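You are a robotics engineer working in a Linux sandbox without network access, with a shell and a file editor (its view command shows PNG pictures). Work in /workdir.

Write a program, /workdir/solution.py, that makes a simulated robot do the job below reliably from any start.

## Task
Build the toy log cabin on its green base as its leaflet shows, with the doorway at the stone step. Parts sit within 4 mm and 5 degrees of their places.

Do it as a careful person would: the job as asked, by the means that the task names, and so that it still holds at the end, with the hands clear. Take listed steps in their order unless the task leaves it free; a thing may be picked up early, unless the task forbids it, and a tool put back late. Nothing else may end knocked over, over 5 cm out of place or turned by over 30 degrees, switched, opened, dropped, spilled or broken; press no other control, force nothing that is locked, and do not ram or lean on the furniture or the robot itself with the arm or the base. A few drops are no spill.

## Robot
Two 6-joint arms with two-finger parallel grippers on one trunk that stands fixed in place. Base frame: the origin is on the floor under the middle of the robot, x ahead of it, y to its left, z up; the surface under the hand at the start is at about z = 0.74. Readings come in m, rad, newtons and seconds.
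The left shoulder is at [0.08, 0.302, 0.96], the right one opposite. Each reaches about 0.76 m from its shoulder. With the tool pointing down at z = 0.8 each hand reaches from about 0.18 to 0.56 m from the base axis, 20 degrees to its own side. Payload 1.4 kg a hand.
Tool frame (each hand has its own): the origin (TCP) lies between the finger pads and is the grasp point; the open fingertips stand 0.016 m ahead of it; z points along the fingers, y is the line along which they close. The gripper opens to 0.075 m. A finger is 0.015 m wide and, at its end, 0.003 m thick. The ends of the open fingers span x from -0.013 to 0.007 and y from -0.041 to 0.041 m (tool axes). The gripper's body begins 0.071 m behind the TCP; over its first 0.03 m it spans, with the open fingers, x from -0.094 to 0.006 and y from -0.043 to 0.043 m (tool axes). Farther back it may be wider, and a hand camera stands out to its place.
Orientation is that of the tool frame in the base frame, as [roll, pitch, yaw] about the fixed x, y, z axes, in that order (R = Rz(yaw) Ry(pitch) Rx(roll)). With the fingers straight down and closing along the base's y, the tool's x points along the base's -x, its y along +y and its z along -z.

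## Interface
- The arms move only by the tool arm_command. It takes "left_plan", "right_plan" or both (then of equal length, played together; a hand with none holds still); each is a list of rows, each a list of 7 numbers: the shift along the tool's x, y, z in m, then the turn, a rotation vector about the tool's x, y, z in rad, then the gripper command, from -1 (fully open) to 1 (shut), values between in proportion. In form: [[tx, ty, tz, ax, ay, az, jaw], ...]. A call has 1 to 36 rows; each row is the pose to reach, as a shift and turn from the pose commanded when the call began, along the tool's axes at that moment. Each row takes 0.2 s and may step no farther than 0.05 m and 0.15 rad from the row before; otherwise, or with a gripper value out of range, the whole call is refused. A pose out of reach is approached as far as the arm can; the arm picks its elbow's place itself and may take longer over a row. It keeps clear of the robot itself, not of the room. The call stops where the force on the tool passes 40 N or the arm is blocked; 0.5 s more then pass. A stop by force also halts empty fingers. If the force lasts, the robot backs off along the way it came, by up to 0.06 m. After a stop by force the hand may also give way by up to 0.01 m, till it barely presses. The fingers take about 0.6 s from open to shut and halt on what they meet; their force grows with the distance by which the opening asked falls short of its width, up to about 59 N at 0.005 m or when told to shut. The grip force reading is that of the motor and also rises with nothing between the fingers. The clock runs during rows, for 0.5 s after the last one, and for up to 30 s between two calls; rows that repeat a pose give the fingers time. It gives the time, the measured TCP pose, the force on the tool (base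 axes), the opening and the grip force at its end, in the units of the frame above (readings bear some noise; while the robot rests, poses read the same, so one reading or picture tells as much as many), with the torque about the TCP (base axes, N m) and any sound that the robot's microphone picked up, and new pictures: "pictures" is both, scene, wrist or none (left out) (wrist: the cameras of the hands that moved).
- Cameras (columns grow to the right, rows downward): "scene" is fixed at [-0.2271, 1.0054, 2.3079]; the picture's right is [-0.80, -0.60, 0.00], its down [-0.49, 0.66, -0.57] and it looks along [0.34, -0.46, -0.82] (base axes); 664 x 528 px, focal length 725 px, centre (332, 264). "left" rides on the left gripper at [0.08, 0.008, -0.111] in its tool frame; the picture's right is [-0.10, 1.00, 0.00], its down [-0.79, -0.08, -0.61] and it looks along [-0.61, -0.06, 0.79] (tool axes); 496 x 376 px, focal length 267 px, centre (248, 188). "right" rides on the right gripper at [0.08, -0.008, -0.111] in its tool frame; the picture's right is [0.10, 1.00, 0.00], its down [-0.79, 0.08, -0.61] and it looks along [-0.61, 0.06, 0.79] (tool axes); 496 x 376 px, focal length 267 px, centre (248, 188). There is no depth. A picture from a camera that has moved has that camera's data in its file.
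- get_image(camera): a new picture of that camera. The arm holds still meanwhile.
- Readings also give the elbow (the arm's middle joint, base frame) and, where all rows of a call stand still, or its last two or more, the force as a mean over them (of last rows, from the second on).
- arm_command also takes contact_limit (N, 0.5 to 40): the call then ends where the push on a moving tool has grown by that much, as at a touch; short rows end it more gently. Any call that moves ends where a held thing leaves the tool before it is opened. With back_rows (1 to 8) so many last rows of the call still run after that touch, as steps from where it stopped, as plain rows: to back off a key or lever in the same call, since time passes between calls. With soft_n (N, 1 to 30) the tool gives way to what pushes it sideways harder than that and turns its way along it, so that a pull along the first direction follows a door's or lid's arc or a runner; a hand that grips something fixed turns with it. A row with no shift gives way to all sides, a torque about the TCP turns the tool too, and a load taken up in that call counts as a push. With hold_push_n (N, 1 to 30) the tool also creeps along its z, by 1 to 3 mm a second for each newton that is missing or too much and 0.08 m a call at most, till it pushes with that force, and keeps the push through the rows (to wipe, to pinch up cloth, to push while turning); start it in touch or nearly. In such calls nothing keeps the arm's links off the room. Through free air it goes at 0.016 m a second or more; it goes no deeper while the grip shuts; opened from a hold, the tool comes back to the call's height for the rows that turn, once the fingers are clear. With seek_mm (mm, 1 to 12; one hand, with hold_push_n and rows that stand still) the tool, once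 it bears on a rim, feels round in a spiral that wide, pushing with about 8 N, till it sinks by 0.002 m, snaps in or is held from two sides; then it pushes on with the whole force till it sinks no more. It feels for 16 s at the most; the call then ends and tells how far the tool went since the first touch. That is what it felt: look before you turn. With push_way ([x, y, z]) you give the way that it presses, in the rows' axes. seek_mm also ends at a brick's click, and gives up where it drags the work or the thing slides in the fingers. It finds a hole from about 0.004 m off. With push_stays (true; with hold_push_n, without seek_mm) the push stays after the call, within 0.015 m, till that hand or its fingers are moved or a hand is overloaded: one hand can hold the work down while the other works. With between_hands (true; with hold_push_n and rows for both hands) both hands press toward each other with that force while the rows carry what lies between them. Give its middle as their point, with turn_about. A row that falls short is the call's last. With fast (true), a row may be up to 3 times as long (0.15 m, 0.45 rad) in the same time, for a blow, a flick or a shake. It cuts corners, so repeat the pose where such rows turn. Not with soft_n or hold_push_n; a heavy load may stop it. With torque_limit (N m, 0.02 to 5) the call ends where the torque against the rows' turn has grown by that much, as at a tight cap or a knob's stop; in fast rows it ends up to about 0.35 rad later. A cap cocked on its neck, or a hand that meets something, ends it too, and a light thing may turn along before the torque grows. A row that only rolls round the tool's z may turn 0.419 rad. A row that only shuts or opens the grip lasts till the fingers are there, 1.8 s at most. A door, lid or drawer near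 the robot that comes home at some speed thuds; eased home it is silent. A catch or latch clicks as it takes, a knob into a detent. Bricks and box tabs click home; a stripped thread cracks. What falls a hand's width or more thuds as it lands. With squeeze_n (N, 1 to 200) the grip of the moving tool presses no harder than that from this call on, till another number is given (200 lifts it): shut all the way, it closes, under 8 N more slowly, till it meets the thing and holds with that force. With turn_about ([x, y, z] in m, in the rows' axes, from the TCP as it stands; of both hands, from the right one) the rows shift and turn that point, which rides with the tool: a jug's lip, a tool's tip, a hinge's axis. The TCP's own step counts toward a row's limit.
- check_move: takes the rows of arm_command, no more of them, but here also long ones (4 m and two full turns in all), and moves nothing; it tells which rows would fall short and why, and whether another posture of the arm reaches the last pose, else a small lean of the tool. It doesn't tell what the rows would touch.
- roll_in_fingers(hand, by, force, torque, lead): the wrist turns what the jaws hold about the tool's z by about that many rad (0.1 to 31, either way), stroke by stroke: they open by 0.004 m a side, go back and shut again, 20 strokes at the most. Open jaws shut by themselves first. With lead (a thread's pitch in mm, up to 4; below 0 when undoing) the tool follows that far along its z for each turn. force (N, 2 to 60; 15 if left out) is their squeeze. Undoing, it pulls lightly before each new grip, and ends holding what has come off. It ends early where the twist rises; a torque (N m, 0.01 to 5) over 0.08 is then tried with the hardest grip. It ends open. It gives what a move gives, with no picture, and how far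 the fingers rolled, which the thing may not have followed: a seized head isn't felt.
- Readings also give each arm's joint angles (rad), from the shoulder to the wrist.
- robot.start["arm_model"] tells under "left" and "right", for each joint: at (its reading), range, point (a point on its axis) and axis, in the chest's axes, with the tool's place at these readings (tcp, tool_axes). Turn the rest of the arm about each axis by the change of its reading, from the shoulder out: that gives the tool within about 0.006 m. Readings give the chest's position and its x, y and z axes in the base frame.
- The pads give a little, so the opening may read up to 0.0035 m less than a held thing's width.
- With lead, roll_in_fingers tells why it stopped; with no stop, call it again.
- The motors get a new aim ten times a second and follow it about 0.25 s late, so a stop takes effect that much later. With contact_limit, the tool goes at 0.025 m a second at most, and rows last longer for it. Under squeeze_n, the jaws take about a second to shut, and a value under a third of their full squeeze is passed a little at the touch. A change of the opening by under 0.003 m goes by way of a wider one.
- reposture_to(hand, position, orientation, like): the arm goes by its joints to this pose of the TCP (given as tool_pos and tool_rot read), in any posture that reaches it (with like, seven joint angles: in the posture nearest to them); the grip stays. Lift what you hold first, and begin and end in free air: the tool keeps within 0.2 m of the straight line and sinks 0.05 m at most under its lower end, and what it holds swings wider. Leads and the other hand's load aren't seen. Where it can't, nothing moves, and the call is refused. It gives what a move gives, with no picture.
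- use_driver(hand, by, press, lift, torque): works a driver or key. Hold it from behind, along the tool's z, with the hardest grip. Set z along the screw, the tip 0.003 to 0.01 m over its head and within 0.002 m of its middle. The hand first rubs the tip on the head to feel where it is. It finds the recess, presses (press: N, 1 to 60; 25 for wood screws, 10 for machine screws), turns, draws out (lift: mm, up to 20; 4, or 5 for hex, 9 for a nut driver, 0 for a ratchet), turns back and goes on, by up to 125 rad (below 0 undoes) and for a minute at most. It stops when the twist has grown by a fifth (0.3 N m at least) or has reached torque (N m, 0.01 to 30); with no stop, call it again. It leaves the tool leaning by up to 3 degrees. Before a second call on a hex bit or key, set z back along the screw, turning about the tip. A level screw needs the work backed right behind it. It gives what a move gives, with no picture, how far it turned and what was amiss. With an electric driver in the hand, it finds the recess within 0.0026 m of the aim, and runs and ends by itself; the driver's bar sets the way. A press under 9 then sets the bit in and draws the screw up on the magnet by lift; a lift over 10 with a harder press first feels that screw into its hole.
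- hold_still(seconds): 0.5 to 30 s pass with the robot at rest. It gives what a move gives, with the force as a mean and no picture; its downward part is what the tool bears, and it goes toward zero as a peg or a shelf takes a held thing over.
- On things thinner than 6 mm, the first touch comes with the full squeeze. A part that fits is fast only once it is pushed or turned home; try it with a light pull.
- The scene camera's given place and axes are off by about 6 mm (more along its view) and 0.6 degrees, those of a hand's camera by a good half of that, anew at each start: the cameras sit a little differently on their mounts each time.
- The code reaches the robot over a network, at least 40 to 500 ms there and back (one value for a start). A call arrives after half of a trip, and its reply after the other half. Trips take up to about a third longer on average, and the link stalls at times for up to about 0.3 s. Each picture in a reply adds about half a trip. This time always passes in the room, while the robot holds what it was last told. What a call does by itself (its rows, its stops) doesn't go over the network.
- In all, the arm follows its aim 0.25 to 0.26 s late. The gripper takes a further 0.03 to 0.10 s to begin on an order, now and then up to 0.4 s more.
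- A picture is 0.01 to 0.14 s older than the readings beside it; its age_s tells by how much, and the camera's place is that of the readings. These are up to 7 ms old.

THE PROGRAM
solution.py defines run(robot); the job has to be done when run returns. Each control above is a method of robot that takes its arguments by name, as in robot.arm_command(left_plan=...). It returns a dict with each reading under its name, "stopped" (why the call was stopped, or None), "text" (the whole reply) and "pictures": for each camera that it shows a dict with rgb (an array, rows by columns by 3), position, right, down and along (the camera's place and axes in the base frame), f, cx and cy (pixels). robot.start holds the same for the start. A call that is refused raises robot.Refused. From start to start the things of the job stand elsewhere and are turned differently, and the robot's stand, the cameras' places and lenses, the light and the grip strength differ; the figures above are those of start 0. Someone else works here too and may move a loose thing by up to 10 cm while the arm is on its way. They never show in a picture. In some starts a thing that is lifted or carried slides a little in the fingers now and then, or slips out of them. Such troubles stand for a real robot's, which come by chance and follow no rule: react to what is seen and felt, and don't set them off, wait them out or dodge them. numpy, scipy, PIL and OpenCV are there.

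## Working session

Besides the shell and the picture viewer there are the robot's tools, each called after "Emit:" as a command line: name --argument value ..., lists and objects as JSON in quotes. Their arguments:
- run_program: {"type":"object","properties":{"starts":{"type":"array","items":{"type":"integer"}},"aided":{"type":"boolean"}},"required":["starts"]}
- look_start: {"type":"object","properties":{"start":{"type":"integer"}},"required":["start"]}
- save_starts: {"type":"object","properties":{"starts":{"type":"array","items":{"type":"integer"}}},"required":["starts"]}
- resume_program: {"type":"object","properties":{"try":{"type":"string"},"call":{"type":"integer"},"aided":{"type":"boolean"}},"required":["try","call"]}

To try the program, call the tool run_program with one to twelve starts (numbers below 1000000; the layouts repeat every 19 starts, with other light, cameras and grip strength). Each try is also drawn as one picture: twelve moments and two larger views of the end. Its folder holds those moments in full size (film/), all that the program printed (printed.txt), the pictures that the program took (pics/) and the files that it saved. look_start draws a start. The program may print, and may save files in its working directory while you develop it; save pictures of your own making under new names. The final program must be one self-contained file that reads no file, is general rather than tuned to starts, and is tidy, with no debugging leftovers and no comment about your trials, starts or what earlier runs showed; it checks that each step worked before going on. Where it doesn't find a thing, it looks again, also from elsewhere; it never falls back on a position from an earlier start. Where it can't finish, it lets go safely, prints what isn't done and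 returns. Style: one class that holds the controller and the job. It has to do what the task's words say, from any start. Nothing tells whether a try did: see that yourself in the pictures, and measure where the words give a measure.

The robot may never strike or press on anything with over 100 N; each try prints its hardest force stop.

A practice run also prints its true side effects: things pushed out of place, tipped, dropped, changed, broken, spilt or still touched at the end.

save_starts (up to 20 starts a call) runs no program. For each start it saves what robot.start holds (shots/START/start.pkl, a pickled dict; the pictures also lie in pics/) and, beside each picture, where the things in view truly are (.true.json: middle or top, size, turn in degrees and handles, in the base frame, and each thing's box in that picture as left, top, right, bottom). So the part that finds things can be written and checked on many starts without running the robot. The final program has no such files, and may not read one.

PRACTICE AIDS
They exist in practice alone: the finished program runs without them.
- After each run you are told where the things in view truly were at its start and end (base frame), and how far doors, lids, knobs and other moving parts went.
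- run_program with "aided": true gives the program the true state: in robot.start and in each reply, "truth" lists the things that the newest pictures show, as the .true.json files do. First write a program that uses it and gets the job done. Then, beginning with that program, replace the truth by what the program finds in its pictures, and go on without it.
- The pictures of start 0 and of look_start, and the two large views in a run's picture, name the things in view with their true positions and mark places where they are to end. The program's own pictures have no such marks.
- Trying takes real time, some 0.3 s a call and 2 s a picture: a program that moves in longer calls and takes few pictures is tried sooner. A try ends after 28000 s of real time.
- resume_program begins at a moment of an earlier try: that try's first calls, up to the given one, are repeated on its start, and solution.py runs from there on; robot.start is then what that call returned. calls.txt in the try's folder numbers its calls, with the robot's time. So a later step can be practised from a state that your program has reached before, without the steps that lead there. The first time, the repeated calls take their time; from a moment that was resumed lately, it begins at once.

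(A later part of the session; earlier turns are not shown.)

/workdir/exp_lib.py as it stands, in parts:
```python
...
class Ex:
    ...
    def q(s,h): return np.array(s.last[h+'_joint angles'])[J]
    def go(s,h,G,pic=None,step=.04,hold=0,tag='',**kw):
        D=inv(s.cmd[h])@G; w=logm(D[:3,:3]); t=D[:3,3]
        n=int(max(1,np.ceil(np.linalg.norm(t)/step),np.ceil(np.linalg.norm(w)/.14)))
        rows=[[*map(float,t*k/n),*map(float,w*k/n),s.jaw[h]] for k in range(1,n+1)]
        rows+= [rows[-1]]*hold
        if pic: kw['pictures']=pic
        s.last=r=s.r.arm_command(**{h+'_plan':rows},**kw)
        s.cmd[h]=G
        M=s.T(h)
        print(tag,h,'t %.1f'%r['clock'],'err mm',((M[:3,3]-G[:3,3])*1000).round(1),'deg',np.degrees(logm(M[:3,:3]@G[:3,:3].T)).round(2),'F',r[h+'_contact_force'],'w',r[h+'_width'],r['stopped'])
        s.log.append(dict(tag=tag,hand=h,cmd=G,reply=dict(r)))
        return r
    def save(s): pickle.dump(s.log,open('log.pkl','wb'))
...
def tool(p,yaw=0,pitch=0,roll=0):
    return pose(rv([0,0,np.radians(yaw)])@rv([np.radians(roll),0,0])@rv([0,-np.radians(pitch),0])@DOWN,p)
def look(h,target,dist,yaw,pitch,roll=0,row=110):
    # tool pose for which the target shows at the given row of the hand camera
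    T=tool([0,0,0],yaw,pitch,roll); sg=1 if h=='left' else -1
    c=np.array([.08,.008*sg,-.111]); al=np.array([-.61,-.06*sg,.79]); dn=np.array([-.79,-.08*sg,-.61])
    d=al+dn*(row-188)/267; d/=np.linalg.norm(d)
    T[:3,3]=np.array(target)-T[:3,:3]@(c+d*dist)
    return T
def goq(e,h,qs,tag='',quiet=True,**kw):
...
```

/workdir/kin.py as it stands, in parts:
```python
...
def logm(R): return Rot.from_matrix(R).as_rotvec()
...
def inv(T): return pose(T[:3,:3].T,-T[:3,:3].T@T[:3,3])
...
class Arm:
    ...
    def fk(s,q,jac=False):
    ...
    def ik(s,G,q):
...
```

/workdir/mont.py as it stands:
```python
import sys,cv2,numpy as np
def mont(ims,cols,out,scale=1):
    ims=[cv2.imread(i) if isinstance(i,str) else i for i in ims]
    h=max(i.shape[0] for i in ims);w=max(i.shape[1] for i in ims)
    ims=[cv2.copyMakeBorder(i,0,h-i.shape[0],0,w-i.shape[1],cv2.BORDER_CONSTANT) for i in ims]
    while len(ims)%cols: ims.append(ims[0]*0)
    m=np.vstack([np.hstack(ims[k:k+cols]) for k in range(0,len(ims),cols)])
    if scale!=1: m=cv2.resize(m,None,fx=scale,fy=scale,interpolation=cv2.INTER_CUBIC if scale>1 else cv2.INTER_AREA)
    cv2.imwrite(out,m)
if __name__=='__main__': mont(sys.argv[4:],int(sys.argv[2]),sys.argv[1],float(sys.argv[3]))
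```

```bash
cd /workdir; cat runs/004*/printed.txt
```

```text
park right t 2.4 err mm [ 1.8 -1.8 -0.3] deg [-1.32 -1.35 -2.23] F [-6.5, 1.0, -3.8] w 0.0749 None
 left t 4.6 err mm [-7.2  3.3  3.5] deg [ 0.33  0.63 -0.37] F [-10.3, 5.8, -1.3] w 0.075 None
0.060 [0.049 0.014 0.025 0.035 0.034 0.037] [ -5. -23.  17. -25. -26. -23.] [-10.5, 5.9, -2.7] [-0.11, -0.09, -0.08] None
0.120 [0.113 0.07  0.081 0.091 0.092 0.097] [ -3. -25.  19. -29. -28. -23.] [-10.5, 5.3, -2.6] [-0.14, -0.04, -0.1] None
0.125 [0.115 0.074 0.081 0.103 0.109 0.111] [ -5. -25.  22. -22. -16. -14.] [-9.5, 7.2, -2.2] [-0.16, -0.08, -0.09] None
0.130 [0.115 0.076 0.091 0.11  0.111 0.114] [ -7. -27.  19. -20. -19. -16.] [-10.6, 6.6, -2.7] [-0.13, -0.1, -0.08] None
0.135 [0.115 0.088 0.101 0.117 0.114 0.118] [-10. -23.  17. -18. -21. -17.] [-12.1, 6.8, -2.0] [-0.18, -0.07, -0.11] None
0.140 [0.123 0.088 0.105 0.119 0.123 0.126] [ -8. -26.  17. -21. -17. -14.] [-7.6, 5.3, -2.0] [-0.13, -0.03, -0.09] None
0.145 [0.127 0.094 0.105 0.122 0.127 0.128] [ -9. -25.  20. -23. -18. -17.] [-10.3, 6.5, -2.3] [-0.18, -0.1, -0.09] None
0.150 [0.129 0.098 0.109 0.127 0.13  0.133] [-10. -26.  20. -23. -20. -17.] [-9.7, 6.7, -2.7] [-0.18, -0.06, -0.1] None
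0.150 [0.129 0.098 0.109 0.129 0.13  0.133] [-10. -26.  20. -21. -20. -17.] [-10.8, 7.0, -3.1] [-0.15, -0.08, -0.06] None
0.150 [0.129 0.102 0.109 0.129 0.13  0.133] [-10. -24.  20. -21. -20. -17.] [-10.3, 6.4, -2.8] [-0.15, -0.06, -0.09] None
0.135 [0.127 0.102 0.111 0.127 0.13  0.132] [ -4. -16.  12.  -8.  -5.  -3.] [-7.1, 3.9, -2.0] [-0.05, -0.01, -0.03] None
0.120 [0.119 0.098 0.111 0.125 0.127 0.13 ] [ -0. -11.   4.   5.   7.  10.] [-3.8, 1.9, 0.1] [0.07, 0.01, 0.06] None
0.105 [0.115 0.098 0.109 0.122 0.12  0.118] [ 5. -3. -2. 17. 15. 13.] [3.4, -3.5, 1.0] [0.19, 0.06, 0.08] None
0.090 [0.109 0.098 0.109 0.113 0.111 0.107] [ 10.   4. -10.  23.  21.  17.] [4.8, -3.6, 1.3] [0.14, 0.1, 0.06] None
0.075 [0.087 0.094 0.105 0.099 0.097 0.091] [  6.  10. -15.  24.  22.  16.] [6.0, -5.1, 1.6] [0.16, 0.08, 0.1] None
0.060 [0.073 0.094 0.095 0.085 0.078 0.07 ] [  7.  17. -18.  25.  18.  10.] [6.9, -5.1, 2.3] [0.13, 0.1, 0.11] None
0.045 [0.059 0.094 0.081 0.071 0.066 0.062] [  7.  25. -18.  26.  21.  17.] [8.6, -6.4, 1.8] [0.15, 0.12, 0.08] None
0.030 [0.039 0.09  0.063 0.057 0.045 0.041] [  5.  30. -17.  27.  15.  11.] [10.5, -5.4, 1.3] [0.12, 0.1, 0.1] None
0.015 [0.031 0.084 0.039 0.038 0.036 0.032] [  8.  35. -12.  23.  21.  17.] [11.0, -5.6, 0.1] [0.15, 0.08, 0.08] None
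0.000 [0.011 0.066 0.025 0.023 0.017 0.011] [  6.  33. -13.  23.  17.  11.] [10.7, -5.0, 0.8] [0.16, 0.14, 0.1] None
-0.003 [0.011 0.066 0.025 0.021 0.015 0.009] [  7.  35. -14.  24.  18.  12.] [9.3, -5.8, 0.3] [0.18, 0.1, 0.09] None
-0.006 [0.011 0.062 0.017 0.016 0.013 0.008] [  9.  34. -12.  22.  19.  14.] [11.7, -5.8, 0.6] [0.16, 0.07, 0.09] None
-0.009 [0.011 0.062 0.017 0.016 0.01  0.006] [ 10.  36. -13.  25.  19.  15.] [8.0, -5.4, -0.3] [0.19, 0.06, 0.09] None
-0.012 [0.007 0.062 0.017 0.012 0.005 0.001] [ 10.  37. -15.  24.  17.  13.] [9.2, -4.9, 0.2] [0.18, 0.1, 0.1] None
-0.015 [ 0.003  0.062  0.017  0.01   0.005 -0.001] [  9.  39. -16.  25.  20.  14.] [9.2, -6.0, 0.7] [0.14, 0.12, 0.09] None
-0.018 [-0.003  0.052  0.011  0.003 -0.002 -0.006] [  8.  35. -15.  21.  16.  12.] [11.0, -5.1, 0.5] [0.14, 0.12, 0.08] None
-0.021 [-0.007  0.048 -0.001 -0.002 -0.004 -0.008] [  7.  35. -10.  19.  17.  13.] [8.0, -4.6, 0.2] [0.15, 0.03, 0.12] None
-0.060 [-0.049  0.006 -0.027 -0.032 -0.036 -0.04 ] [  6.  33. -17.  28.  24.  20.] [10.7, -4.6, 1.6] [0.17, 0.13, 0.1] None
-0.120 [-0.105 -0.046 -0.073 -0.082 -0.093 -0.099] [  8.  37. -24.  38.  27.  21.] [9.6, -4.0, 0.6] [0.13, 0.13, 0.09] None
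-0.060 [-0.069 -0.046 -0.069 -0.086 -0.079 -0.08 ] [ -4.   7.   4. -26. -19. -20.] [2.1, 1.2, -1.4] [-0.16, -0.14, -0.1] None
0.000 [-0.011 -0.038 -0.053 -0.033 -0.027 -0.026] [ -5. -19.  26. -33. -27. -26.] [-8.4, 4.4, -2.2] [-0.12, -0.14, -0.07] None
dither [ 1. 23. -6. 14.  8.  4.]
dither [  1. -11.  10. -11.  -6.  -6.]
dither [ 1. 16.  7. -2.  3.  1.]
hold [ 2. 16.  5. -2.  3.  1.]
 left t 62.5 err mm [-8.   0.3  6.6] deg [-0.18  0.82  0.05] F [-7.9, 3.0, -1.0] w 0.075 None
0.060 [ 0.047 -0.015 -0.025  0.024  0.033  0.036] [ -7. -38.  43. -36. -27. -24.] [-14.9, 7.5, -4.1] [-0.06, -0.11, -0.16] None
0.120 [0.109 0.051 0.049 0.079 0.094 0.096] [ -6. -35.  36. -41. -26. -24.] [-13.2, 7.0, -3.3] [-0.06, -0.1, -0.15] None
0.125 [0.113 0.055 0.053 0.093 0.107 0.108] [ -6. -35.  36. -32. -18. -17.] [-15.4, 9.0, -4.4] [-0.11, -0.11, -0.14] None
0.130 [0.117 0.057 0.059 0.097 0.115 0.113] [ -7. -37.  36. -33. -15. -17.] [-15.1, 9.0, -5.2] [-0.15, -0.1, -0.12] None
0.135 [0.119 0.071 0.073 0.104 0.119 0.12 ] [ -8. -32.  31. -31. -16. -15.] [-15.1, 9.7, -4.4] [-0.11, -0.1, -0.08] None
0.140 [0.119 0.089 0.107 0.118 0.121 0.125] [-11. -26.  17. -22. -19. -15.] [-16.2, 8.6, -4.0] [-0.14, -0.07, -0.14] None
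0.145 [0.131 0.093 0.111 0.125 0.128 0.129] [ -7. -26.  17. -20. -17. -16.] [-16.0, 8.6, -4.5] [-0.1, -0.09, -0.15] None
0.150 [0.133 0.099 0.119 0.134 0.133 0.138] [ -9. -26.  16. -16. -17. -12.] [-11.5, 7.2, -2.9] [-0.11, -0.04, -0.13] None
0.150 [0.133 0.099 0.119 0.134 0.133 0.138] [ -9. -26.  16. -16. -17. -12.] [-7.3, 4.0, -1.1] [-0.08, 0.01, -0.1] None
0.150 [0.133 0.099 0.119 0.134 0.133 0.138] [ -9. -26.  16. -16. -17. -12.] [-7.0, 5.0, 0.2] [-0.04, -0.01, -0.09] None
0.135 [0.131 0.103 0.121 0.134 0.131 0.136] [ -2. -16.   7.  -1.  -4.   1.] [-10.5, 5.2, -2.8] [-0.07, -0.04, 0.0] None
0.120 [0.127 0.099 0.119 0.132 0.131 0.134] [  3. -11.   1.  12.  11.  14.] [-6.1, 2.6, -0.7] [0.01, 0.06, 0.09] None
0.105 [0.119 0.099 0.119 0.132 0.122 0.12 ] [ 7. -3. -7. 27. 17. 15.] [-0.1, -0.7, 1.8] [0.15, 0.1, 0.09] None
0.090 [0.105 0.097 0.111 0.107 0.108 0.104] [  7.   3. -10.  17.  18.  14.] [5.9, -5.4, 4.4] [0.12, 0.1, 0.12] None
0.075 [0.089 0.097 0.115 0.107 0.094 0.09 ] [  7.  11. -20.  32.  19.  15.] [-0.8, -1.9, -0.4] [0.13, 0.09, 0.13] None
0.060 [0.075 0.097 0.111 0.097 0.079 0.073] [  7.  18. -25.  37.  19.  13.] [3.5, -2.4, 2.7] [0.14, 0.1, 0.1] None
0.045 [0.063 0.097 0.083 0.078 0.068 0.062] [  9.  26. -19.  33.  23.  17.] [7.3, -5.2, 1.0] [0.14, 0.16, 0.12] None
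0.030 [0.043 0.093 0.083 0.065 0.047 0.047] [  6.  31. -26.  35.  17.  17.] [8.3, -4.4, 3.1] [0.09, 0.16, 0.14] None
0.015 [0.033 0.089 0.053 0.041 0.032 0.029] [  9.  37. -19.  26.  17.  14.] [15.7, -8.1, 2.4] [0.11, 0.09, 0.12] None
0.000 [0.015 0.079 0.011 0.02  0.018 0.012] [ 7. 39. -5. 20. 18. 12.] [15.4, -8.1, 2.9] [0.14, 0.11, 0.11] None
-0.003 [0.011 0.075 0.007 0.015 0.012 0.008] [ 7. 39. -5. 18. 15. 11.] [16.3, -8.0, 2.8] [0.14, 0.13, 0.09] None
-0.006 [0.007 0.075 0.011 0.015 0.012 0.007] [ 6. 40. -8. 21. 18. 13.] [8.7, -4.3, -0.4] [0.1, 0.07, 0.14] None
-0.009 [ 0.007  0.075  0.011  0.015  0.009 -0.   ] [  8.  42. -10.  24.  18.   9.] [11.9, -7.2, 1.1] [0.13, 0.09, 0.09] None
-0.012 [ 0.001  0.065 -0.001  0.006  0.002 -0.   ] [ 6. 38. -5. 18. 14. 12.] [14.5, -7.0, 1.4] [0.15, 0.08, 0.15] None
-0.015 [ 0.001  0.065 -0.001  0.006  0.002 -0.   ] [ 8. 40. -7. 21. 17. 15.] [8.0, -5.3, 0.0] [0.1, 0.06, 0.1] None
-0.018 [-0.003  0.061 -0.001  0.006 -0.003 -0.007] [ 7. 39. -8. 24. 15. 11.] [13.3, -5.8, 1.5] [0.14, 0.09, 0.12] None
-0.021 [-0.003  0.061 -0.003  0.006 -0.003 -0.007] [ 9. 41. -9. 27. 18. 14.] [12.6, -6.9, 2.2] [0.13, 0.12, 0.11] None
-0.060 [-0.051  0.023 -0.031 -0.031 -0.035 -0.046] [  4.  41. -14.  29.  25.  14.] [15.3, -6.2, 2.3] [0.09, 0.13, 0.14] None
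-0.120 [-0.115 -0.033 -0.077 -0.081 -0.096 -0.1  ] [  2.  43. -21.  39.  24.  20.] [16.6, -6.3, 3.3] [0.08, 0.18, 0.08] None
-0.060 [-0.075 -0.033 -0.087 -0.093 -0.084 -0.081] [ -8.  13.  14. -33. -24. -21.] [1.9, -0.8, -1.3] [-0.11, -0.11, -0.11] None
0.000 [-0.007 -0.029 -0.031 -0.031 -0.022 -0.018] [ -4. -15.  16. -31. -22. -18.] [-10.1, 5.4, -4.0] [-0.11, -0.11, -0.1] None
dither [ 0. 14.  2. 13.  9.  5.]
dither [  0. -15.  11. -11.  -7.  -6.]
dither [-2.  9.  6.  3.  2. -4.]
hold [-2.  7.  6.  3.  2. -4.]
```

```bash
cd /workdir
python3 - <<'EOF'
import pickle,numpy as np,cv2
from mont import mont
ims=[]
for i in range(0,19,1):
  s=pickle.load(open(f'shots/{i}/start.pkl','rb'))
  for c in ['left','right']:
    im=s['pictures'][c]['rgb'].astype(float)+4
    L=np.log(im); a=L[...,0]-L[...,1]; b=L[...,1]-L[...,2]
    m=im.max(2)>50
    H,_,_=np.histogram2d(b[m],a[m],bins=(200,200),range=((-.6,1.6),(-.7,1.5)))
    col=np.stack([np.histogram2d(b[m],a[m],bins=(200,200),range=((-.6,1.6),(-.7,1.5)),weights=im[...,k][m])[0] for k in (2,1,0)],-1)/np.maximum(H,1)[...,None]
    o=(col*1.4*np.clip(np.log1p(H)/2.5,0,1)[...,None]).clip(0,255).astype(np.uint8)
    o[int(.6/2.2*200),:]=90;o[:,int(.7/2.2*200)]=90
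    ims.append(o)
mont(ims[:32],8,'v/a.png')
ims=[]
for i,c,x,y in [(2,'left',215,15),(6,'right',130,50),(9,'left',225,25),(12,'right',50,30),(2,'right',320,110),(9,'right',310,80)]:
  s=pickle.load(open(f'shots/{i}/start.pkl','rb'))
  ims.append(cv2.resize(s['pictures'][c]['rgb'][y:y+50,x:x+64,::-1],None,fx=8,fy=8,interpolation=cv2.INTER_NEAREST))
mont(ims,3,'v/b.png')
EOF
```

```text
(no output)
```

View /workdir/v/a.png

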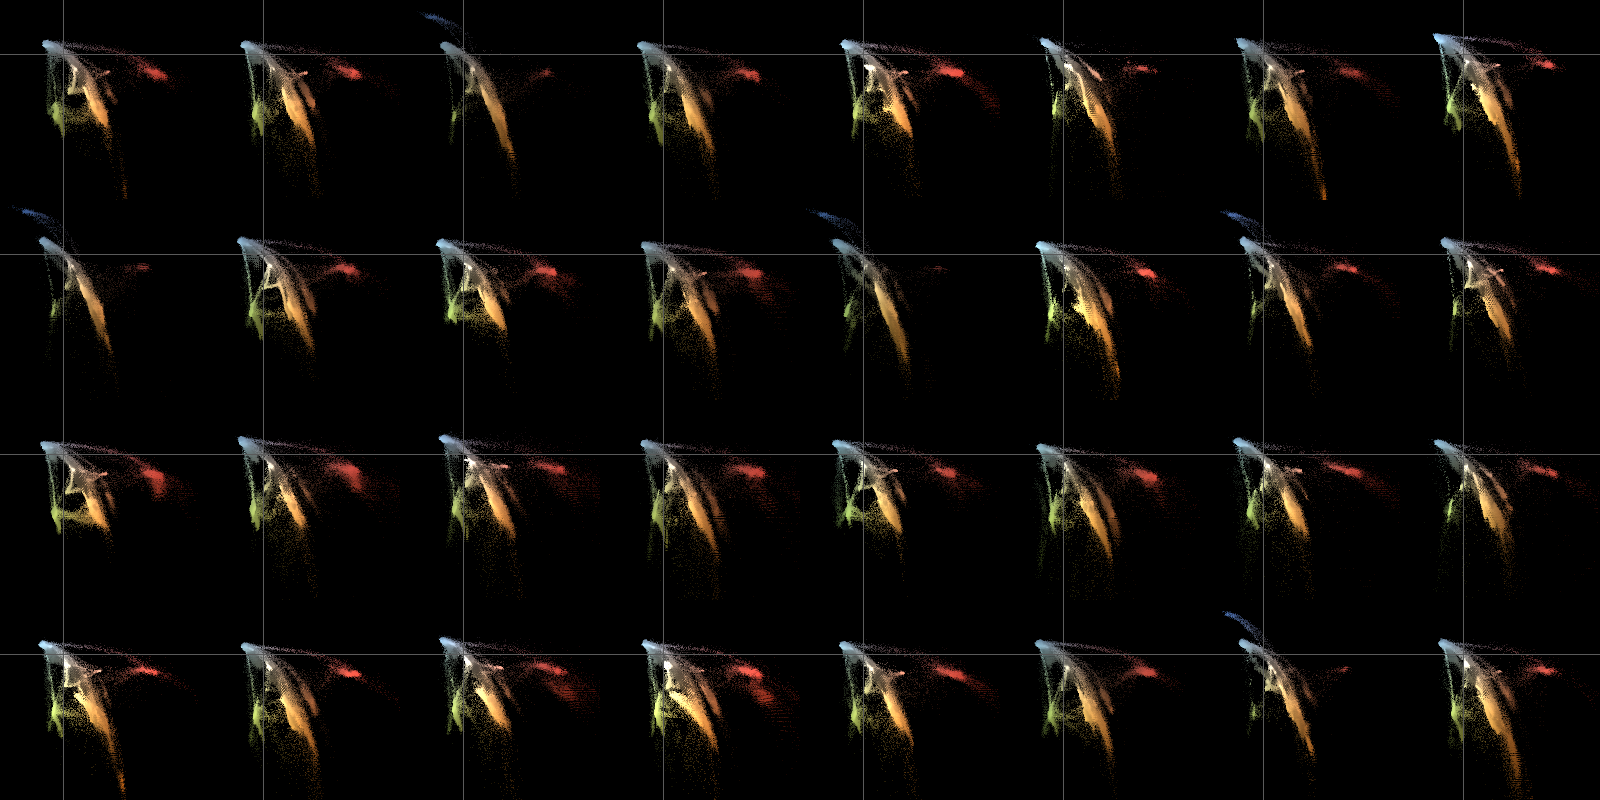

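View /workdir/v/b.png

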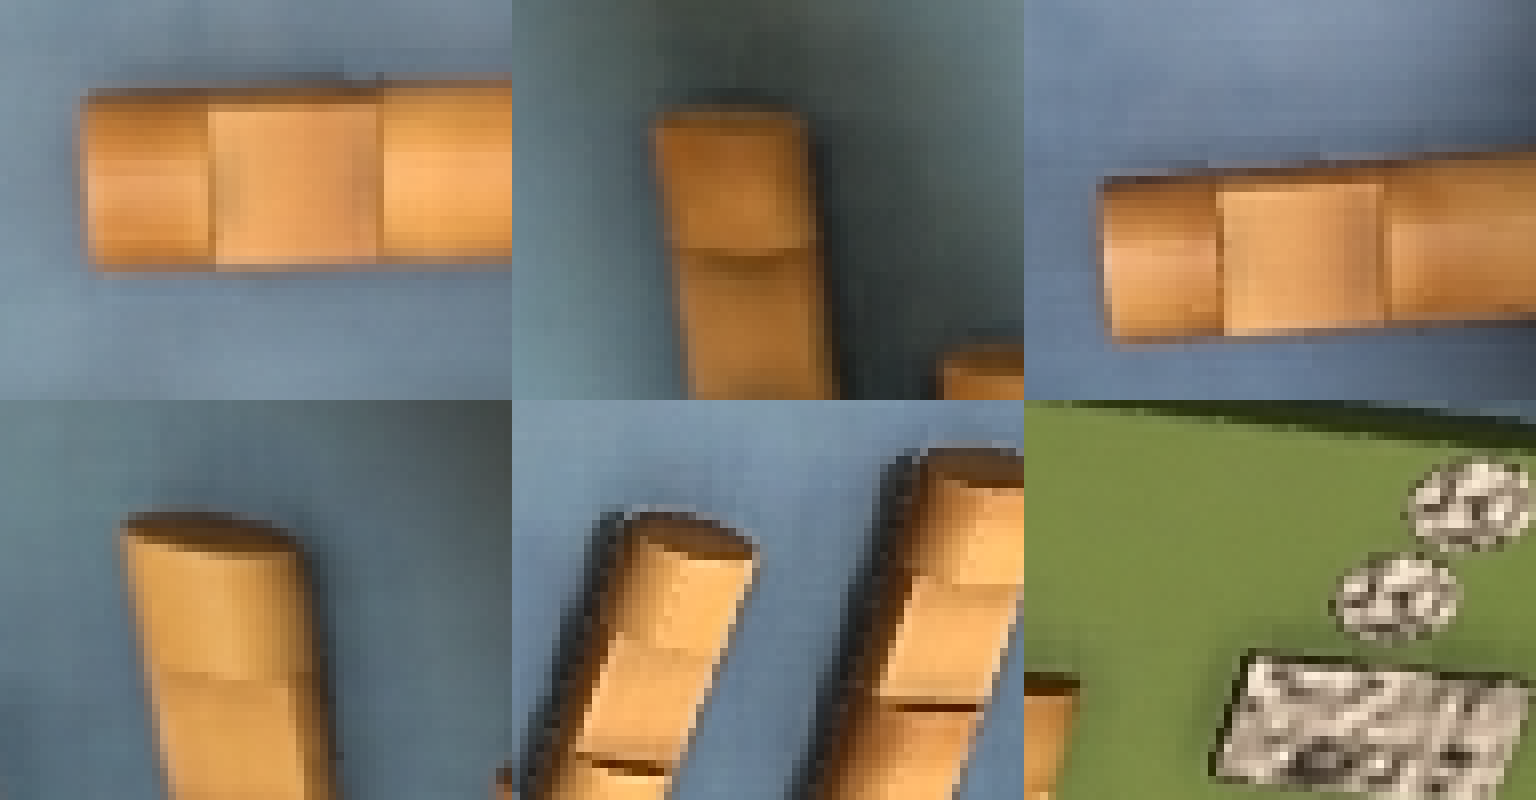

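```bash
cd /workdir; python3 - <<'EOF'
import pickle,numpy as np,cv2
for i in range(19):
  s=pickle.load(open(f'shots/{i}/start.pkl','rb'));o=[]
  for c in ['left','right','scene']:
    g=s['pictures'][c]['rgb'].astype(np.float32).mean(2)
    a=np.abs(cv2.Laplacian(g,-1)); b=np.abs(cv2.Laplacian(cv2.GaussianBlur(g,(0,0),1.5),-1))
    o.append((round(float(np.percentile(a,99.5)/np.percentile(b,99.5)),1),round(float(np.median(a)),1),int(np.median(g))))
  print(i,o)
def g(i,u,v,z):
    p=pickle.load(open(f'shots/{i}/start.pkl','rb'))['pictures']['scene']
    d=p['along']+p['right']*(u-p['cx'])/p['f']+p['down']*(v-p['cy'])/p['f']
    return (p['position']+d*(z-p['position'][2])/d[2]).round(3)
X={0:[(162,300),(218,268),(153,345),(235,245),(268,243)],1:[(200,296),(236,254),(151,280),(0,0),(296,147)],2:[(170,248),(260,210),(211,338),(0,0),(320,100)],3:[(250,254),(288,214),(336,352),(305,190),(370,133)],
4:[(160,319),(220,260),(350,367),(0,0),(287,93)],5:[(169,281),(219,248),(219,265),(0,0),(340,168)],6:[(186,248),(250,197),(185,368),(0,0),(280,129)],7:[(116,258),(145,270),(262,236),(0,0),(300,216)],
8:[(177,327),(207,256),(181,390),(0,0),(0,0)],9:[(156,270),(220,245),(73,293),(0,0),(400,96)],10:[(196,304),(246,259),(346,387),(0,0),(0,0)],11:[(208,288),(241,310),(188,301),(0,0),(0,0)],12:[(93,424),(134,333),(218,402),(0,0),(318,133)],
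13:[(170,303),(207,238),(285,395),(0,0),(315,100)],14:[(80,293),(179,312),(230,280),(0,0),(285,128)],15:[(166,401),(203,478),(190,378),(0,0),(261,133)],16:[(148,347),(235,320),(232,272),(0,0),(280,120)],17:[(0,0),(0,0),(189,371),(0,0),(314,102)],18:[(352,158),(420,205),(169,197),(0,0),(532,254)]}
for i,x in X.items():
    a,b=g(i,*x[0],.752),g(i,*x[1],.752)
    print(i,'ridge',((a+b)/2).round(3)[:2],round(np.degrees(np.arctan2(*(b-a)[1::-1]))),round(np.linalg.norm(a-b),3),'chim',g(i,*x[2],.762)[:2],'roof2',g(i,*x[4],.75)[:2])
EOF
```

```text
0 [(4.9, 2.7, 103), (6.4, 3.0, 101), (11.3, 3.0, 113)]
1 [(5.6, 2.3, 82), (5.0, 2.7, 95), (6.0, 2.3, 91)]
2 [(5.8, 3.0, 126), (11.6, 3.3, 107), (12.6, 3.0, 99)]
3 [(5.1, 2.7, 92), (4.4, 3.0, 104), (11.0, 2.7, 98)]
4 [(10.4, 2.7, 96), (3.6, 2.3, 95), (14.9, 3.3, 99)]
5 [(5.2, 3.0, 122), (5.3, 2.7, 88), (11.0, 2.7, 89)]
6 [(7.8, 2.7, 89), (6.1, 3.3, 122), (14.5, 3.3, 103)]
7 [(8.1, 3.0, 109), (5.3, 2.7, 91), (6.7, 2.7, 100)]
8 [(3.1, 2.3, 106), (9.5, 2.7, 103), (14.4, 3.7, 122)]
9 [(10.2, 3.0, 109), (10.7, 3.0, 84), (16.1, 3.0, 94)]
10 [(4.3, 2.7, 116), (10.9, 3.0, 93), (14.7, 3.0, 112)]
11 [(12.6, 3.3, 117), (11.6, 3.0, 78), (7.8, 2.7, 104)]
12 [(3.6, 2.7, 119), (5.8, 2.7, 101), (14.1, 3.0, 120)]
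13 [(7.9, 2.7, 125), (8.3, 3.0, 120), (15.3, 3.3, 131)]
14 [(7.7, 3.0, 116), (3.7, 2.3, 88), (14.7, 3.0, 96)]
15 [(5.8, 2.7, 115), (6.5, 3.0, 103), (11.7, 3.0, 110)]
16 [(3.0, 2.7, 130), (6.3, 2.7, 122), (6.9, 2.7, 120)]
17 [(4.6, 2.7, 111), (7.2, 3.0, 102), (12.6, 3.0, 93)]
18 [(11.3, 3.0, 147), (4.9, 2.7, 142), (6.0, 2.7, 121)]
0 ridge [0.672 0.402] -107 0.165 chim [0.618 0.589] roof2 [0.596 0.182]
1 ridge [0.641 0.256] -84 0.156 chim [0.759 0.37 ] roof2 [ 0.777 -0.246]
2 ridge [0.657 0.217] -116 0.163 chim [0.522 0.405] roof2 [ 0.706 -0.191]
3 ridge [0.644 0.022] -90 0.165 chim [0.29  0.215] roof2 [ 0.635 -0.448]
4 ridge [0.638 0.169] -103 0.167 chim [0.291 0.199] roof2 [ 0.711 -0.394]
5 ridge [0.654 0.279] -98 0.159 chim [0.596 0.247] roof2 [ 0.582 -0.232]
6 ridge [ 0.714 -0.037] -113 0.166 chim [0.636 0.264] roof2 [ 0.696 -0.316]
7 ridge [0.77  0.431] -157 0.09 chim [0.627 0.123] roof2 [ 0.631 -0.006]
8 ridge [0.526 0.169] -88 0.163 chim [0.462 0.364] roof2 [ 1.404 -0.509]
9 ridge [0.498 0.322] -93 0.121 chim [0.522 0.529] roof2 [ 0.626 -0.178]
10 ridge [0.53  0.267] -100 0.161 chim [0.219 0.467] roof2 [ 2.143 -1.11 ]
11 ridge [0.674 0.426] 173 0.156 chim [0.748 0.506] roof2 [ 3.825 -0.956]
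12 ridge [0.718 0.446] -81 0.166 chim [0.547 0.454] roof2 [ 0.623 -0.299]
13 ridge [0.543 0.244] -74 0.166 chim [0.216 0.344] roof2 [ 0.63  -0.291]
14 ridge [0.593 0.421] -169 0.163 chim [0.475 0.323] roof2 [ 0.629 -0.134]
15 ridge [0.682 0.406] 135 0.165 chim [0.707 0.296] roof2 [ 0.753 -0.353]
16 ridge [0.612 0.266] -138 0.159 chim [0.604 0.116] roof2 [ 0.711 -0.377]
17 ridge [ 1.497 -0.159] 0 0.0 chim [0.417 0.431] roof2 [ 0.553 -0.269]
18 ridge [ 0.586 -0.05 ] -87 0.17 chim [0.277 0.258] roof2 [ 0.653 -0.366]
```

```bash
cd /workdir; cat > e3.py <<'EOF'
def run(robot):
    e=Ex(robot); rng=np.random.default_rng(1)
    B=[.365,.115,.765]
    e.go('right',tool([.28,-.38,1.0]),tag='park')
    h='left'
    for j in (-1,-.5,0,.5,1,-1):
        e.jaw[h]=j; e.go(h,look(h,B,.33,-30,-5,row=150),pic='wrist',tag='jaw',hold=3)
    for yaw,pitch,roll,d in [(-30,0,0,.25),(-100,0,0,.25),(-130,-10,10,.3),(-60,15,-10,.25),(0,0,0,.25),(60,0,0,.27),(30,-15,10,.3),(-30,20,0,.25)]:
        e.go(h,look(h,B,d,yaw,pitch,roll,row=130),pic='wrist',tag='base')
    e.go(h,look(h,B,.25,-30,0,row=130),pic='wrist',tag='base')
    q0,_,_=e.arm[h].ik(e.cmd[h],e.q(h))
    for k in range(8):
        goq(e,h,[q0+np.array([.02,.045,.04,.05,.05,.05])*rng.choice([-1,1],6)]*2,tag='small',pictures='wrist')
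    for tgt,yaw,pitch,d in [([.498,.30,.752],0,0,.19),([.498,.30,.752],-80,0,.19),([.498,.30,.752],80,0,.19),([.49,.30,.755],0,25,.17),([.522,.529,.755],20,10,.17),([.522,.529,.755],90,30,.16),([.522,.529,.755],40,45,.15),([.3,.35,.75],0,-10,.3),([.33,.5,.75],30,-10,.3)]:
        e.go(h,look(h,tgt,d,yaw,pitch,row=90),pic='wrist',tag='parts')
    e.go(h,tool([.28,.42,1.0]),tag='park')
    h='right'
    for j in (-1,-.5,0,.5,1,-1):
        e.jaw[h]=j; e.go(h,look(h,B,.33,50,-5,row=150),pic='wrist',tag='jaw',hold=3)
    for yaw,pitch,roll,d in [(50,0,0,.25),(110,0,0,.25),(0,0,0,.25),(-40,0,0,.27),(50,20,0,.25)]:
        e.go(h,look(h,B,d,yaw,pitch,roll,row=130),pic='wrist',tag='base')
    for tgt,yaw,pitch,d in [([.42,-.146,.752],0,0,.2),([.42,-.146,.752],90,0,.2),([.42,-.2,.752],90,40,.16),([.42,-.2,.752],90,55,.15),([.626,-.178,.752],10,45,.17),([.626,-.178,.752],10,55,.16),([.262,-.375,.77],-90,25,.2),([.262,-.375,.77],-70,0,.2),([.3,-.2,.75],10,-10,.33)]:
        e.go(h,look(h,tgt,d,yaw,pitch,row=100),pic='wrist',tag='parts')
    e.save()
EOF
cat kin.py exp_lib.py e3.py > solution.py
```

```text
(no output)
```

Emit:
run_program --starts '[9]' --aided true

```text
start 9: the program crashed; ended at 32 s after 18 calls; force stops 0; side effects: none; picture: runs/005_start9/film.png
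truly, at the start (base frame, m): cabin base middle [0.365, 0.115, 0.756], turned -90.0 degrees; short log middle [0.232, 0.533, 0.75], turned 112.0 degrees; short log middle [0.299, 0.477, 0.75], turned 170.0 degrees; long log middle [0.231, 0.28, 0.75], turned -95.0 degrees; medium log middle [0.258, -0.033, 0.75], turned -4.0 degrees; medium log middle [0.257, -0.1, 0.75], turned 4.0 degrees; short log middle [0.394, 0.533, 0.75], turned 78.0 degrees; short log middle [0.478, 0.487, 0.75], turned 89.0 degrees; long log middle [0.292, 0.331, 0.75], turned -91.0 degrees; medium log middle [0.25, -0.156, 0.75], turned 3.0 degrees; medium log middle [0.277, -0.198, 0.75], turned 0.0 degrees; long log middle [0.343, 0.348, 0.75], turned -82.0 degrees; long log middle [0.424, 0.33, 0.75], turned 105.0 degrees; gable middle [0.274, -0.262, 0.765], turned -83.0 degrees; roof panel middle [0.42, -0.146, 0.749], turned 93.0 degrees; gable middle [0.262, -0.375, 0.765], turned -67.0 degrees
truly, at the end (base frame, m): cabin base middle [0.365, 0.115, 0.756], turned -90.0 degrees; short log middle [0.232, 0.533, 0.75], turned 112.0 degrees; short log middle [0.299, 0.477, 0.75], turned 170.0 degrees; long log middle [0.231, 0.28, 0.75], turned -95.0 degrees; medium log middle [0.258, -0.033, 0.75], turned -4.0 degrees; medium log middle [0.257, -0.1, 0.75], turned 4.0 degrees; short log middle [0.394, 0.533, 0.75], turned 78.0 degrees; short log middle [0.478, 0.487, 0.75], turned 89.0 degrees; long log middle [0.292, 0.331, 0.75], turned -91.0 degrees; medium log middle [0.25, -0.156, 0.75], turned 3.0 degrees; medium log middle [0.277, -0.198, 0.75], turned 0.0 degrees; long log middle [0.343, 0.348, 0.75], turned -82.0 degrees; long log middle [0.424, 0.33, 0.75], turned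 105.0 degrees; gable middle [0.274, -0.262, 0.765], turned -83.0 degrees; roof panel middle [0.42, -0.146, 0.749], turned 93.0 degrees; gable middle [0.262, -0.375, 0.765], turned -67.0 degrees
park right t 2.6 err mm [-0.1  5.2  0.6] deg [ 0.07 -1.49 -1.98] F [-6.7, 2.8, -5.6] w 0.0748 None
jaw left t 4.5 err mm [-0.7  2.4  0.1] deg [ 0.17 -1.04  0.92] F [-7.6, 4.1, -4.0] w 0.0751 None
jaw left t 6.2 err mm [-1.2  2.2  1.5] deg [ 0.23 -0.94  0.86] F [-8.0, 4.4, -3.9] w 0.0558 None
jaw left t 7.8 err mm [-0.8  2.   1.4] deg [ 0.17 -1.04  0.86] F [-5.5, 3.8, -2.5] w 0.0381 None
jaw left t 9.4 err mm [-0.9  2.   1.5] deg [ 0.23 -0.94  0.75] F [-7.3, 5.5, -3.5] w 0.019 None
jaw left t 11.0 err mm [-0.8  1.9  1.5] deg [ 0.23 -0.94  0.75] F [-7.9, 4.6, -3.0] w 0.0001 None
jaw left t 12.8 err mm [-0.4  1.8  1.5] deg [ 0.23 -0.94  0.75] F [-8.1, 4.8, -2.5] w 0.0745 None
base left t 13.8 err mm [-0.3  6.7  9.7] deg [0.88 0.55 0.8 ] F [0.9, 0.9, 3.5] w 0.0745 None
base left t 16.2 err mm [-1.4  2.9 -3.7] deg [1.34 0.82 2.92] F [6.9, -3.4, 0.3] w 0.0745 None
base left t 17.8 err mm [-3.1  0.3 -5.2] deg [-0.28  1.89  2.03] F [6.2, -4.2, 1.2] w 0.0745 None
base left t 20.4 err mm [3.3 1.8 9. ] deg [ 1.43 -2.05 -1.98] F [0.6, -1.1, 4.9] w 0.0745 None
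base left t 22.6 err mm [0.5 0.8 2.1] deg [-1.88 -0.88 -2.23] F [-7.9, 6.5, -1.1] w 0.0745 None
base left t 24.8 err mm [ 4.2 -0.1 -7.8] deg [-0.4   0.68 -1.87] F [7.4, -1.5, -0.6] w 0.0745 None
base left t 26.4 err mm [-3.2 -1.3 -4.2] deg [ 0.97 -4.74  4.46] F [-12.6, 4.8, -4.0] w 0.0745 None
base left t 29.2 err mm [ -5.6  -3.5 -11.5] deg [ 0.56 -0.74  5.01] F [7.3, -3.3, 0.6] w 0.0745 None
base left t 30.4 err mm [ 3.8 -6.9 -6.7] deg [-0.52 -6.08  4.3 ] F [-7.2, 3.1, -2.0] w 0.0745 None
Traceback (most recent call last):
  File "solution.py", line 90, in run
    goq(e,h,[q0+np.array([.02,.045,.04,.05,.05,.05])*rng.choice([-1,1],6)]*2,tag='small',pictures='wrist')
    ~~~^^^^^^^^^^^^^^^^^^^^^^^^^^^^^^^^^^^^^^^^^^^^^^^^^^^^^^^^^^^^^^^^^^^^^^^^^^^^^^^^^^^^^^^^^^^^^^^^^^^
  File "solution.py", line 74, in goq
    e.last=r=e.r.arm_command(**{h+'_plan':rows},**kw)
             ~~~~~~~~~~~~~~~^^^^^^^^^^^^^^^^^^^^^^^^^
Refused: row 1 steps farther than a row can; nothing moved
```

```bash
cd /workdir; python3 - <<'EOF'
import pickle,numpy as np,cv2
from mont import mont
L=pickle.load(open('runs/005_start9/log.pkl','rb'))
ims=[]
for i,l in enumerate(L):
    p=l['reply']['pictures']
    if p and l['tag']=='parts':
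        im=p[l['hand']]['rgb'][:230,:,::-1].copy(); im=cv2.rotate(np.clip((im/255.)**.8*255,0,255).astype(np.uint8),cv2.ROTATE_180);cv2.putText(im,str(i),(5,20),0,.6,(255,255,255));ims.append(im)
        for t in l['reply']['truth']:
            if 'log' not in t['name'] and t['name'] not in('gable','cabin base'): print(i,t)
mont(ims,3,'v/a.png',1.3)
EOF
```

```text
Traceback (most recent call last):
  File "<stdin>", line 3, in <module>
FileNotFoundError: [Errno 2] No such file or directory: 'runs/005_start9/log.pkl'
```

View /workdir/v/a.png

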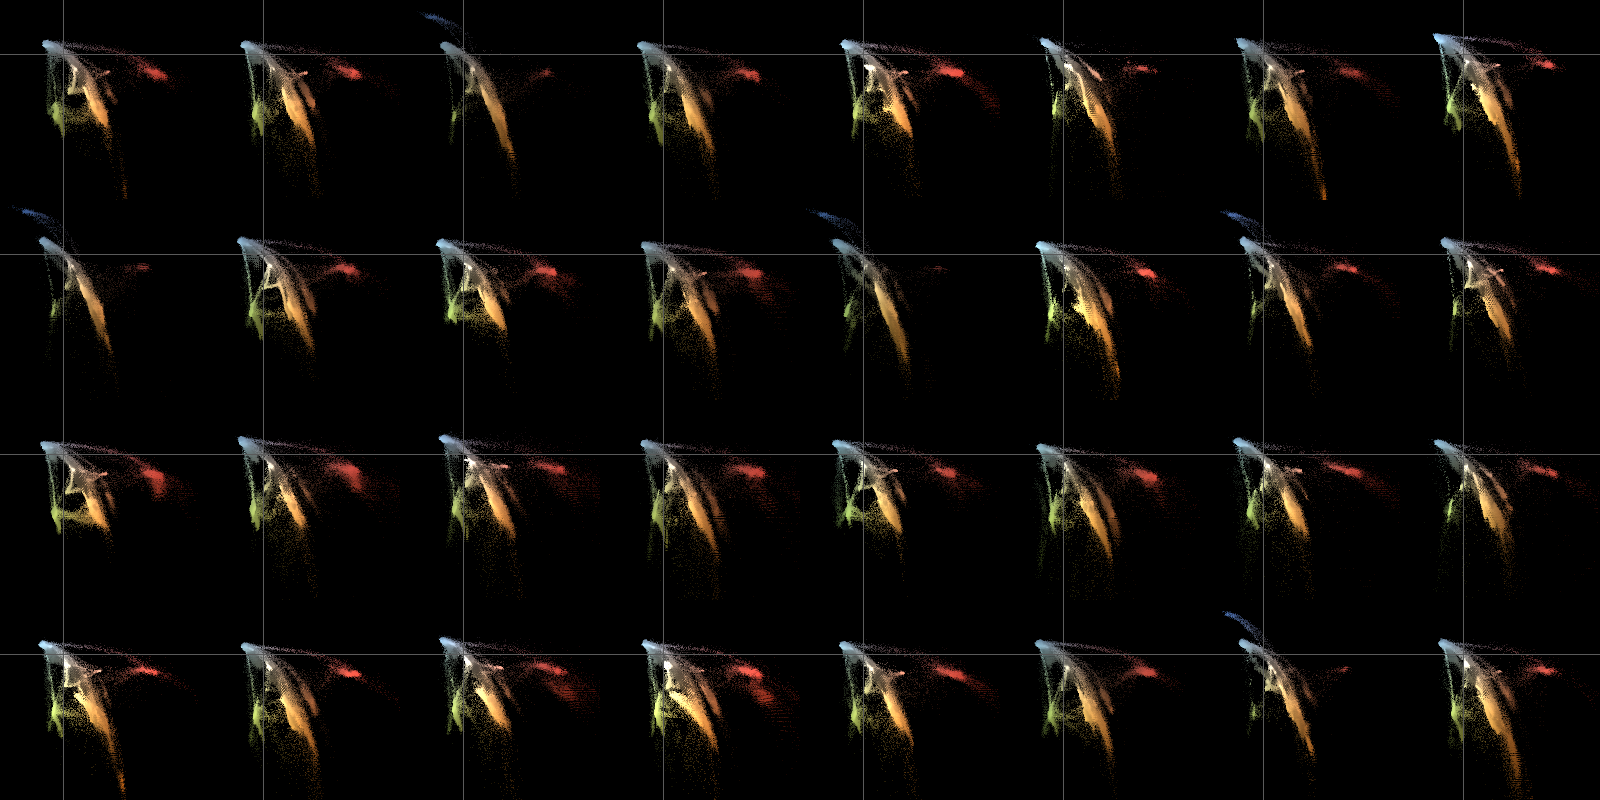

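```bash
cd /workdir; python3 - <<'EOF'
s=open('exp_lib.py').read()
s=s.replace("""        D=inv(s.cmd[h])@G; w=logm(D[:3,:3]); t=D[:3,3]
        n=int(max(1,np.ceil(np.linalg.norm(t)/step),np.ceil(np.linalg.norm(w)/.14)))
        rows=[[*map(float,t*k/n),*map(float,w*k/n),s.jaw[h]] for k in range(1,n+1)]
""","""        a=s.arm[h]; q0,_,_=a.ik(s.cmd[h],s.q(h)); q1,e1,e2=a.ik(G,q0)
        if e1>.001: print('unreachable',e1,e2,q1)
        G=a.fk(q1); n=1
        while True:
            Ts=[a.fk(q0+(q1-q0)*k/n) for k in range(n+1)]
            if all(np.linalg.norm((inv(x)@y)[:3,3])<step and np.linalg.norm(logm((inv(x)@y)[:3,:3]))<.14 for x,y in zip(Ts,Ts[1:])): break
            n+=1
        Ds=[inv(s.cmd[h])@T for T in Ts[1:]]
        rows=[[*map(float,D[:3,3]),*map(float,logm(D[:3,:3])),s.jaw[h]] for D in Ds]
""").replace("s.log.append(dict(tag=tag,hand=h,cmd=G,reply=dict(r)))","s.log.append(dict(tag=tag,hand=h,cmd=G,qc=q1,reply=dict(r)))").replace("s.jaw={","[a.lim.__iadd__([.03,-.03]) for a in s.arm.values()]\n        s.jaw={")
open('exp_lib.py','w').write(s)
s=open('e3.py').read()
s=s.replace("goq(e,h,[q0+np.array([.02,.045,.04,.05,.05,.05])*rng.choice([-1,1],6)]*2,tag='small',pictures='wrist')","e.go(h,e.arm[h].fk(q0+np.array([.02,.045,.04,.05,.05,.05])*rng.choice([-1,1],6)),tag='small',pic='wrist',hold=1)").replace("def run(robot):\n    e=Ex(robot);","def run(robot):\n    e=Ex(robot)\n    try: job(e)\n    finally: e.save()\ndef job(e):\n   ").replace("(30,-15,10,.3)","(30,0,10,.3)")
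open('e3.py','w').write(s)
EOF
cat kin.py exp_lib.py e3.py > solution.py
```

```text
(no output)
```

Emit:
run_program --starts '[9]' --aided true

```text
start 9: the program ran to its end; ended at 111 s after 54 calls; force stops 0; side effects: none; picture: runs/006_start9/film.png
truly, at the start (base frame, m): cabin base middle [0.365, 0.115, 0.756], turned -90.0 degrees; short log middle [0.232, 0.533, 0.75], turned 112.0 degrees; short log middle [0.299, 0.477, 0.75], turned 170.0 degrees; long log middle [0.231, 0.28, 0.75], turned -95.0 degrees; medium log middle [0.258, -0.033, 0.75], turned -4.0 degrees; medium log middle [0.257, -0.1, 0.75], turned 4.0 degrees; short log middle [0.394, 0.533, 0.75], turned 78.0 degrees; short log middle [0.478, 0.487, 0.75], turned 89.0 degrees; long log middle [0.292, 0.331, 0.75], turned -91.0 degrees; medium log middle [0.25, -0.156, 0.75], turned 3.0 degrees; medium log middle [0.277, -0.198, 0.75], turned 0.0 degrees; long log middle [0.343, 0.348, 0.75], turned -82.0 degrees; long log middle [0.424, 0.33, 0.75], turned 105.0 degrees; gable middle [0.274, -0.262, 0.765], turned -83.0 degrees; roof panel middle [0.42, -0.146, 0.749], turned 93.0 degrees; gable middle [0.262, -0.375, 0.765], turned -67.0 degrees
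truly, at the end (base frame, m): cabin base middle [0.365, 0.115, 0.756], turned -90.0 degrees; short log middle [0.232, 0.533, 0.75], turned 112.0 degrees; short log middle [0.299, 0.477, 0.75], turned 170.0 degrees; long log middle [0.231, 0.28, 0.75], turned -95.0 degrees; medium log middle [0.258, -0.033, 0.75], turned -4.0 degrees; medium log middle [0.257, -0.1, 0.75], turned 4.0 degrees; short log middle [0.394, 0.533, 0.75], turned 78.0 degrees; short log middle [0.478, 0.487, 0.75], turned 89.0 degrees; long log middle [0.292, 0.331, 0.75], turned -91.0 degrees; medium log middle [0.25, -0.156, 0.75], turned 3.0 degrees; medium log middle [0.277, -0.198, 0.75], turned 0.0 degrees; long log middle [0.343, 0.348, 0.75], turned -82.0 degrees; long log middle [0.424, 0.33, 0.75], turned 105.0 degrees; gable middle [0.274, -0.262, 0.765], turned -83.0 degrees; roof panel middle [0.42, -0.146, 0.749], turned 93.0 degrees; gable middle [0.262, -0.375, 0.765], turned -67.0 degrees
4367227 [0.9225748  1.04932294 0.36615965 1.4636074  1.56635335 0.0500463 ]
jaw right t 74.4 err mm [-3.4  1.  -5.4] deg [0.35 0.41 0.63] F [-6.2, -7.4, -4.5] w 0.019 None
unreachable 0.079970204634243 0.4575754629887691 [0.9225748  1.04898994 0.36701316 1.46328522 1.56635338 0.05004627]
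jaw right t 76.3 err mm [-3.1  1.2 -5.3] deg [0.44 0.33 0.75] F [-3.8, -4.2, -2.6] w 0.0001 None
unreachable 0.07988505326267271 0.45708487108482576 [0.92257479 1.04866942 0.36783467 1.46297609 1.56635342 0.05004624]
jaw right t 78.6 err mm [-0.8  4.1  8.7] deg [ 1.73 -0.74  0.64] F [-6.6, -10.1, -2.4] w 0.0746 None
unreachable 0.03307149088013524 0.22237648656489528 [0.93043293 1.19671506 0.36860575 1.43412713 1.57073926 0.05808213]
base right t 79.7 err mm [-3.6 -1.9  8.8] deg [0.57 0.58 0.55] F [2.8, 2.4, 2.8] w 0.0746 None
unreachable 0.037203680464865815 0.2240570108665955 [ 0.96116347  1.19365166  0.36896753  1.45870433  1.57077857 -0.95856097]
base right t 82.2 err mm [ 0.1  0.  -0.3] deg [ 0.87  0.62 -1.29] F [1.6, 2.4, 1.0] w 0.0746 None
unreachable 0.04053019895860354 0.22437642732197313 [0.90829632 1.19152157 0.36950209 1.48038525 1.57074444 0.90871793]
base right t 85.7 err mm [-5.8  1.6 -4.7] deg [0.24 0.72 2.77] F [-3.3, -3.0, -2.1] w 0.0746 None
unreachable 0.04362941927675978 0.20875760805215834 [0.92127727 1.10091706 0.47147877 1.50589    1.57077234 1.61988388]
base right t 87.4 err mm [  0.7   3.4 -14.5] deg [0.26 0.66 2.5 ] F [6.1, 8.3, -0.3] w 0.0746 None
base right t 90.4 err mm [ -4.7  -6.1 -11.3] deg [-1.58  3.32 -2.22] F [7.9, 8.8, -0.8] w 0.0746 None
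parts right t 92.5 err mm [ 1.7 -1.7  6.1] deg [ 0.46 -1.89  1.42] F [-10.9, -4.7, -0.9] w 0.0746 None
parts right t 95.5 err mm [-4.6 -6.1 -8.2] deg [-1.39  1.84 -2.44] F [11.0, 5.7, -1.3] w 0.0746 None
parts right t 97.3 err mm [-7.8 -8.7 -9.5] deg [-2.99  3.45 -1.13] F [8.9, -0.8, -3.1] w 0.0746 None
parts right t 98.3 err mm [ 1.4 -5.6  0.6] deg [-2.8  -0.26 -0.42] F [-5.1, 3.2, 1.1] w 0.0746 None
parts right t 101.8 err mm [-9.6 -2.1  4.9] deg [-0.44  1.45  2.55] F [-11.5, -3.7, 4.0] w 0.0746 None
parts right t 102.8 err mm [-3.2 -3.5  2.7] deg [-0.17  2.41  0.53] F [2.6, -0.8, 2.9] w 0.0746 None
parts right t 106.3 err mm [11.3  3.   0.5] deg [ 1.01 -1.27  2.26] F [7.1, 2.4, -0.7] w 0.0746 None
parts right t 107.9 err mm [-1.  -3.9 -1.4] deg [-2.58 -0.24 -2.18] F [-5.1, 4.5, -1.6] w 0.0746 None
parts right t 110.7 err mm [ 3.4 -3.1 -1.9] deg [-0.42 -2.19 -1.42] F [-9.2, -3.8, -2.8] w 0.0746 None
```

```bash
cd /workdir; python3 - <<'EOF'
import pickle,numpy as np,cv2
from mont import mont
L=pickle.load(open('runs/006_start9/log.pkl','rb'))
ims=[]
for i,l in enumerate(L):
    p=l['reply']['pictures']
    if p and l['tag']=='parts':
        im=p[l['hand']]['rgb'][:230,:,::-1].copy(); im=cv2.rotate(np.clip((im/255.)**.8*255,0,255).astype(np.uint8),cv2.ROTATE_180);cv2.putText(im,str(i),(5,20),0,.6,(255,255,255));ims.append(im)
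        for t in l['reply']['truth']:
            if 'log' not in t['name'] and t['name'] not in('gable','cabin base','roof panel'): print(i,t)
mont(ims,3,'v/a.png',1.3)
EOF
```

```text
(no output)
```

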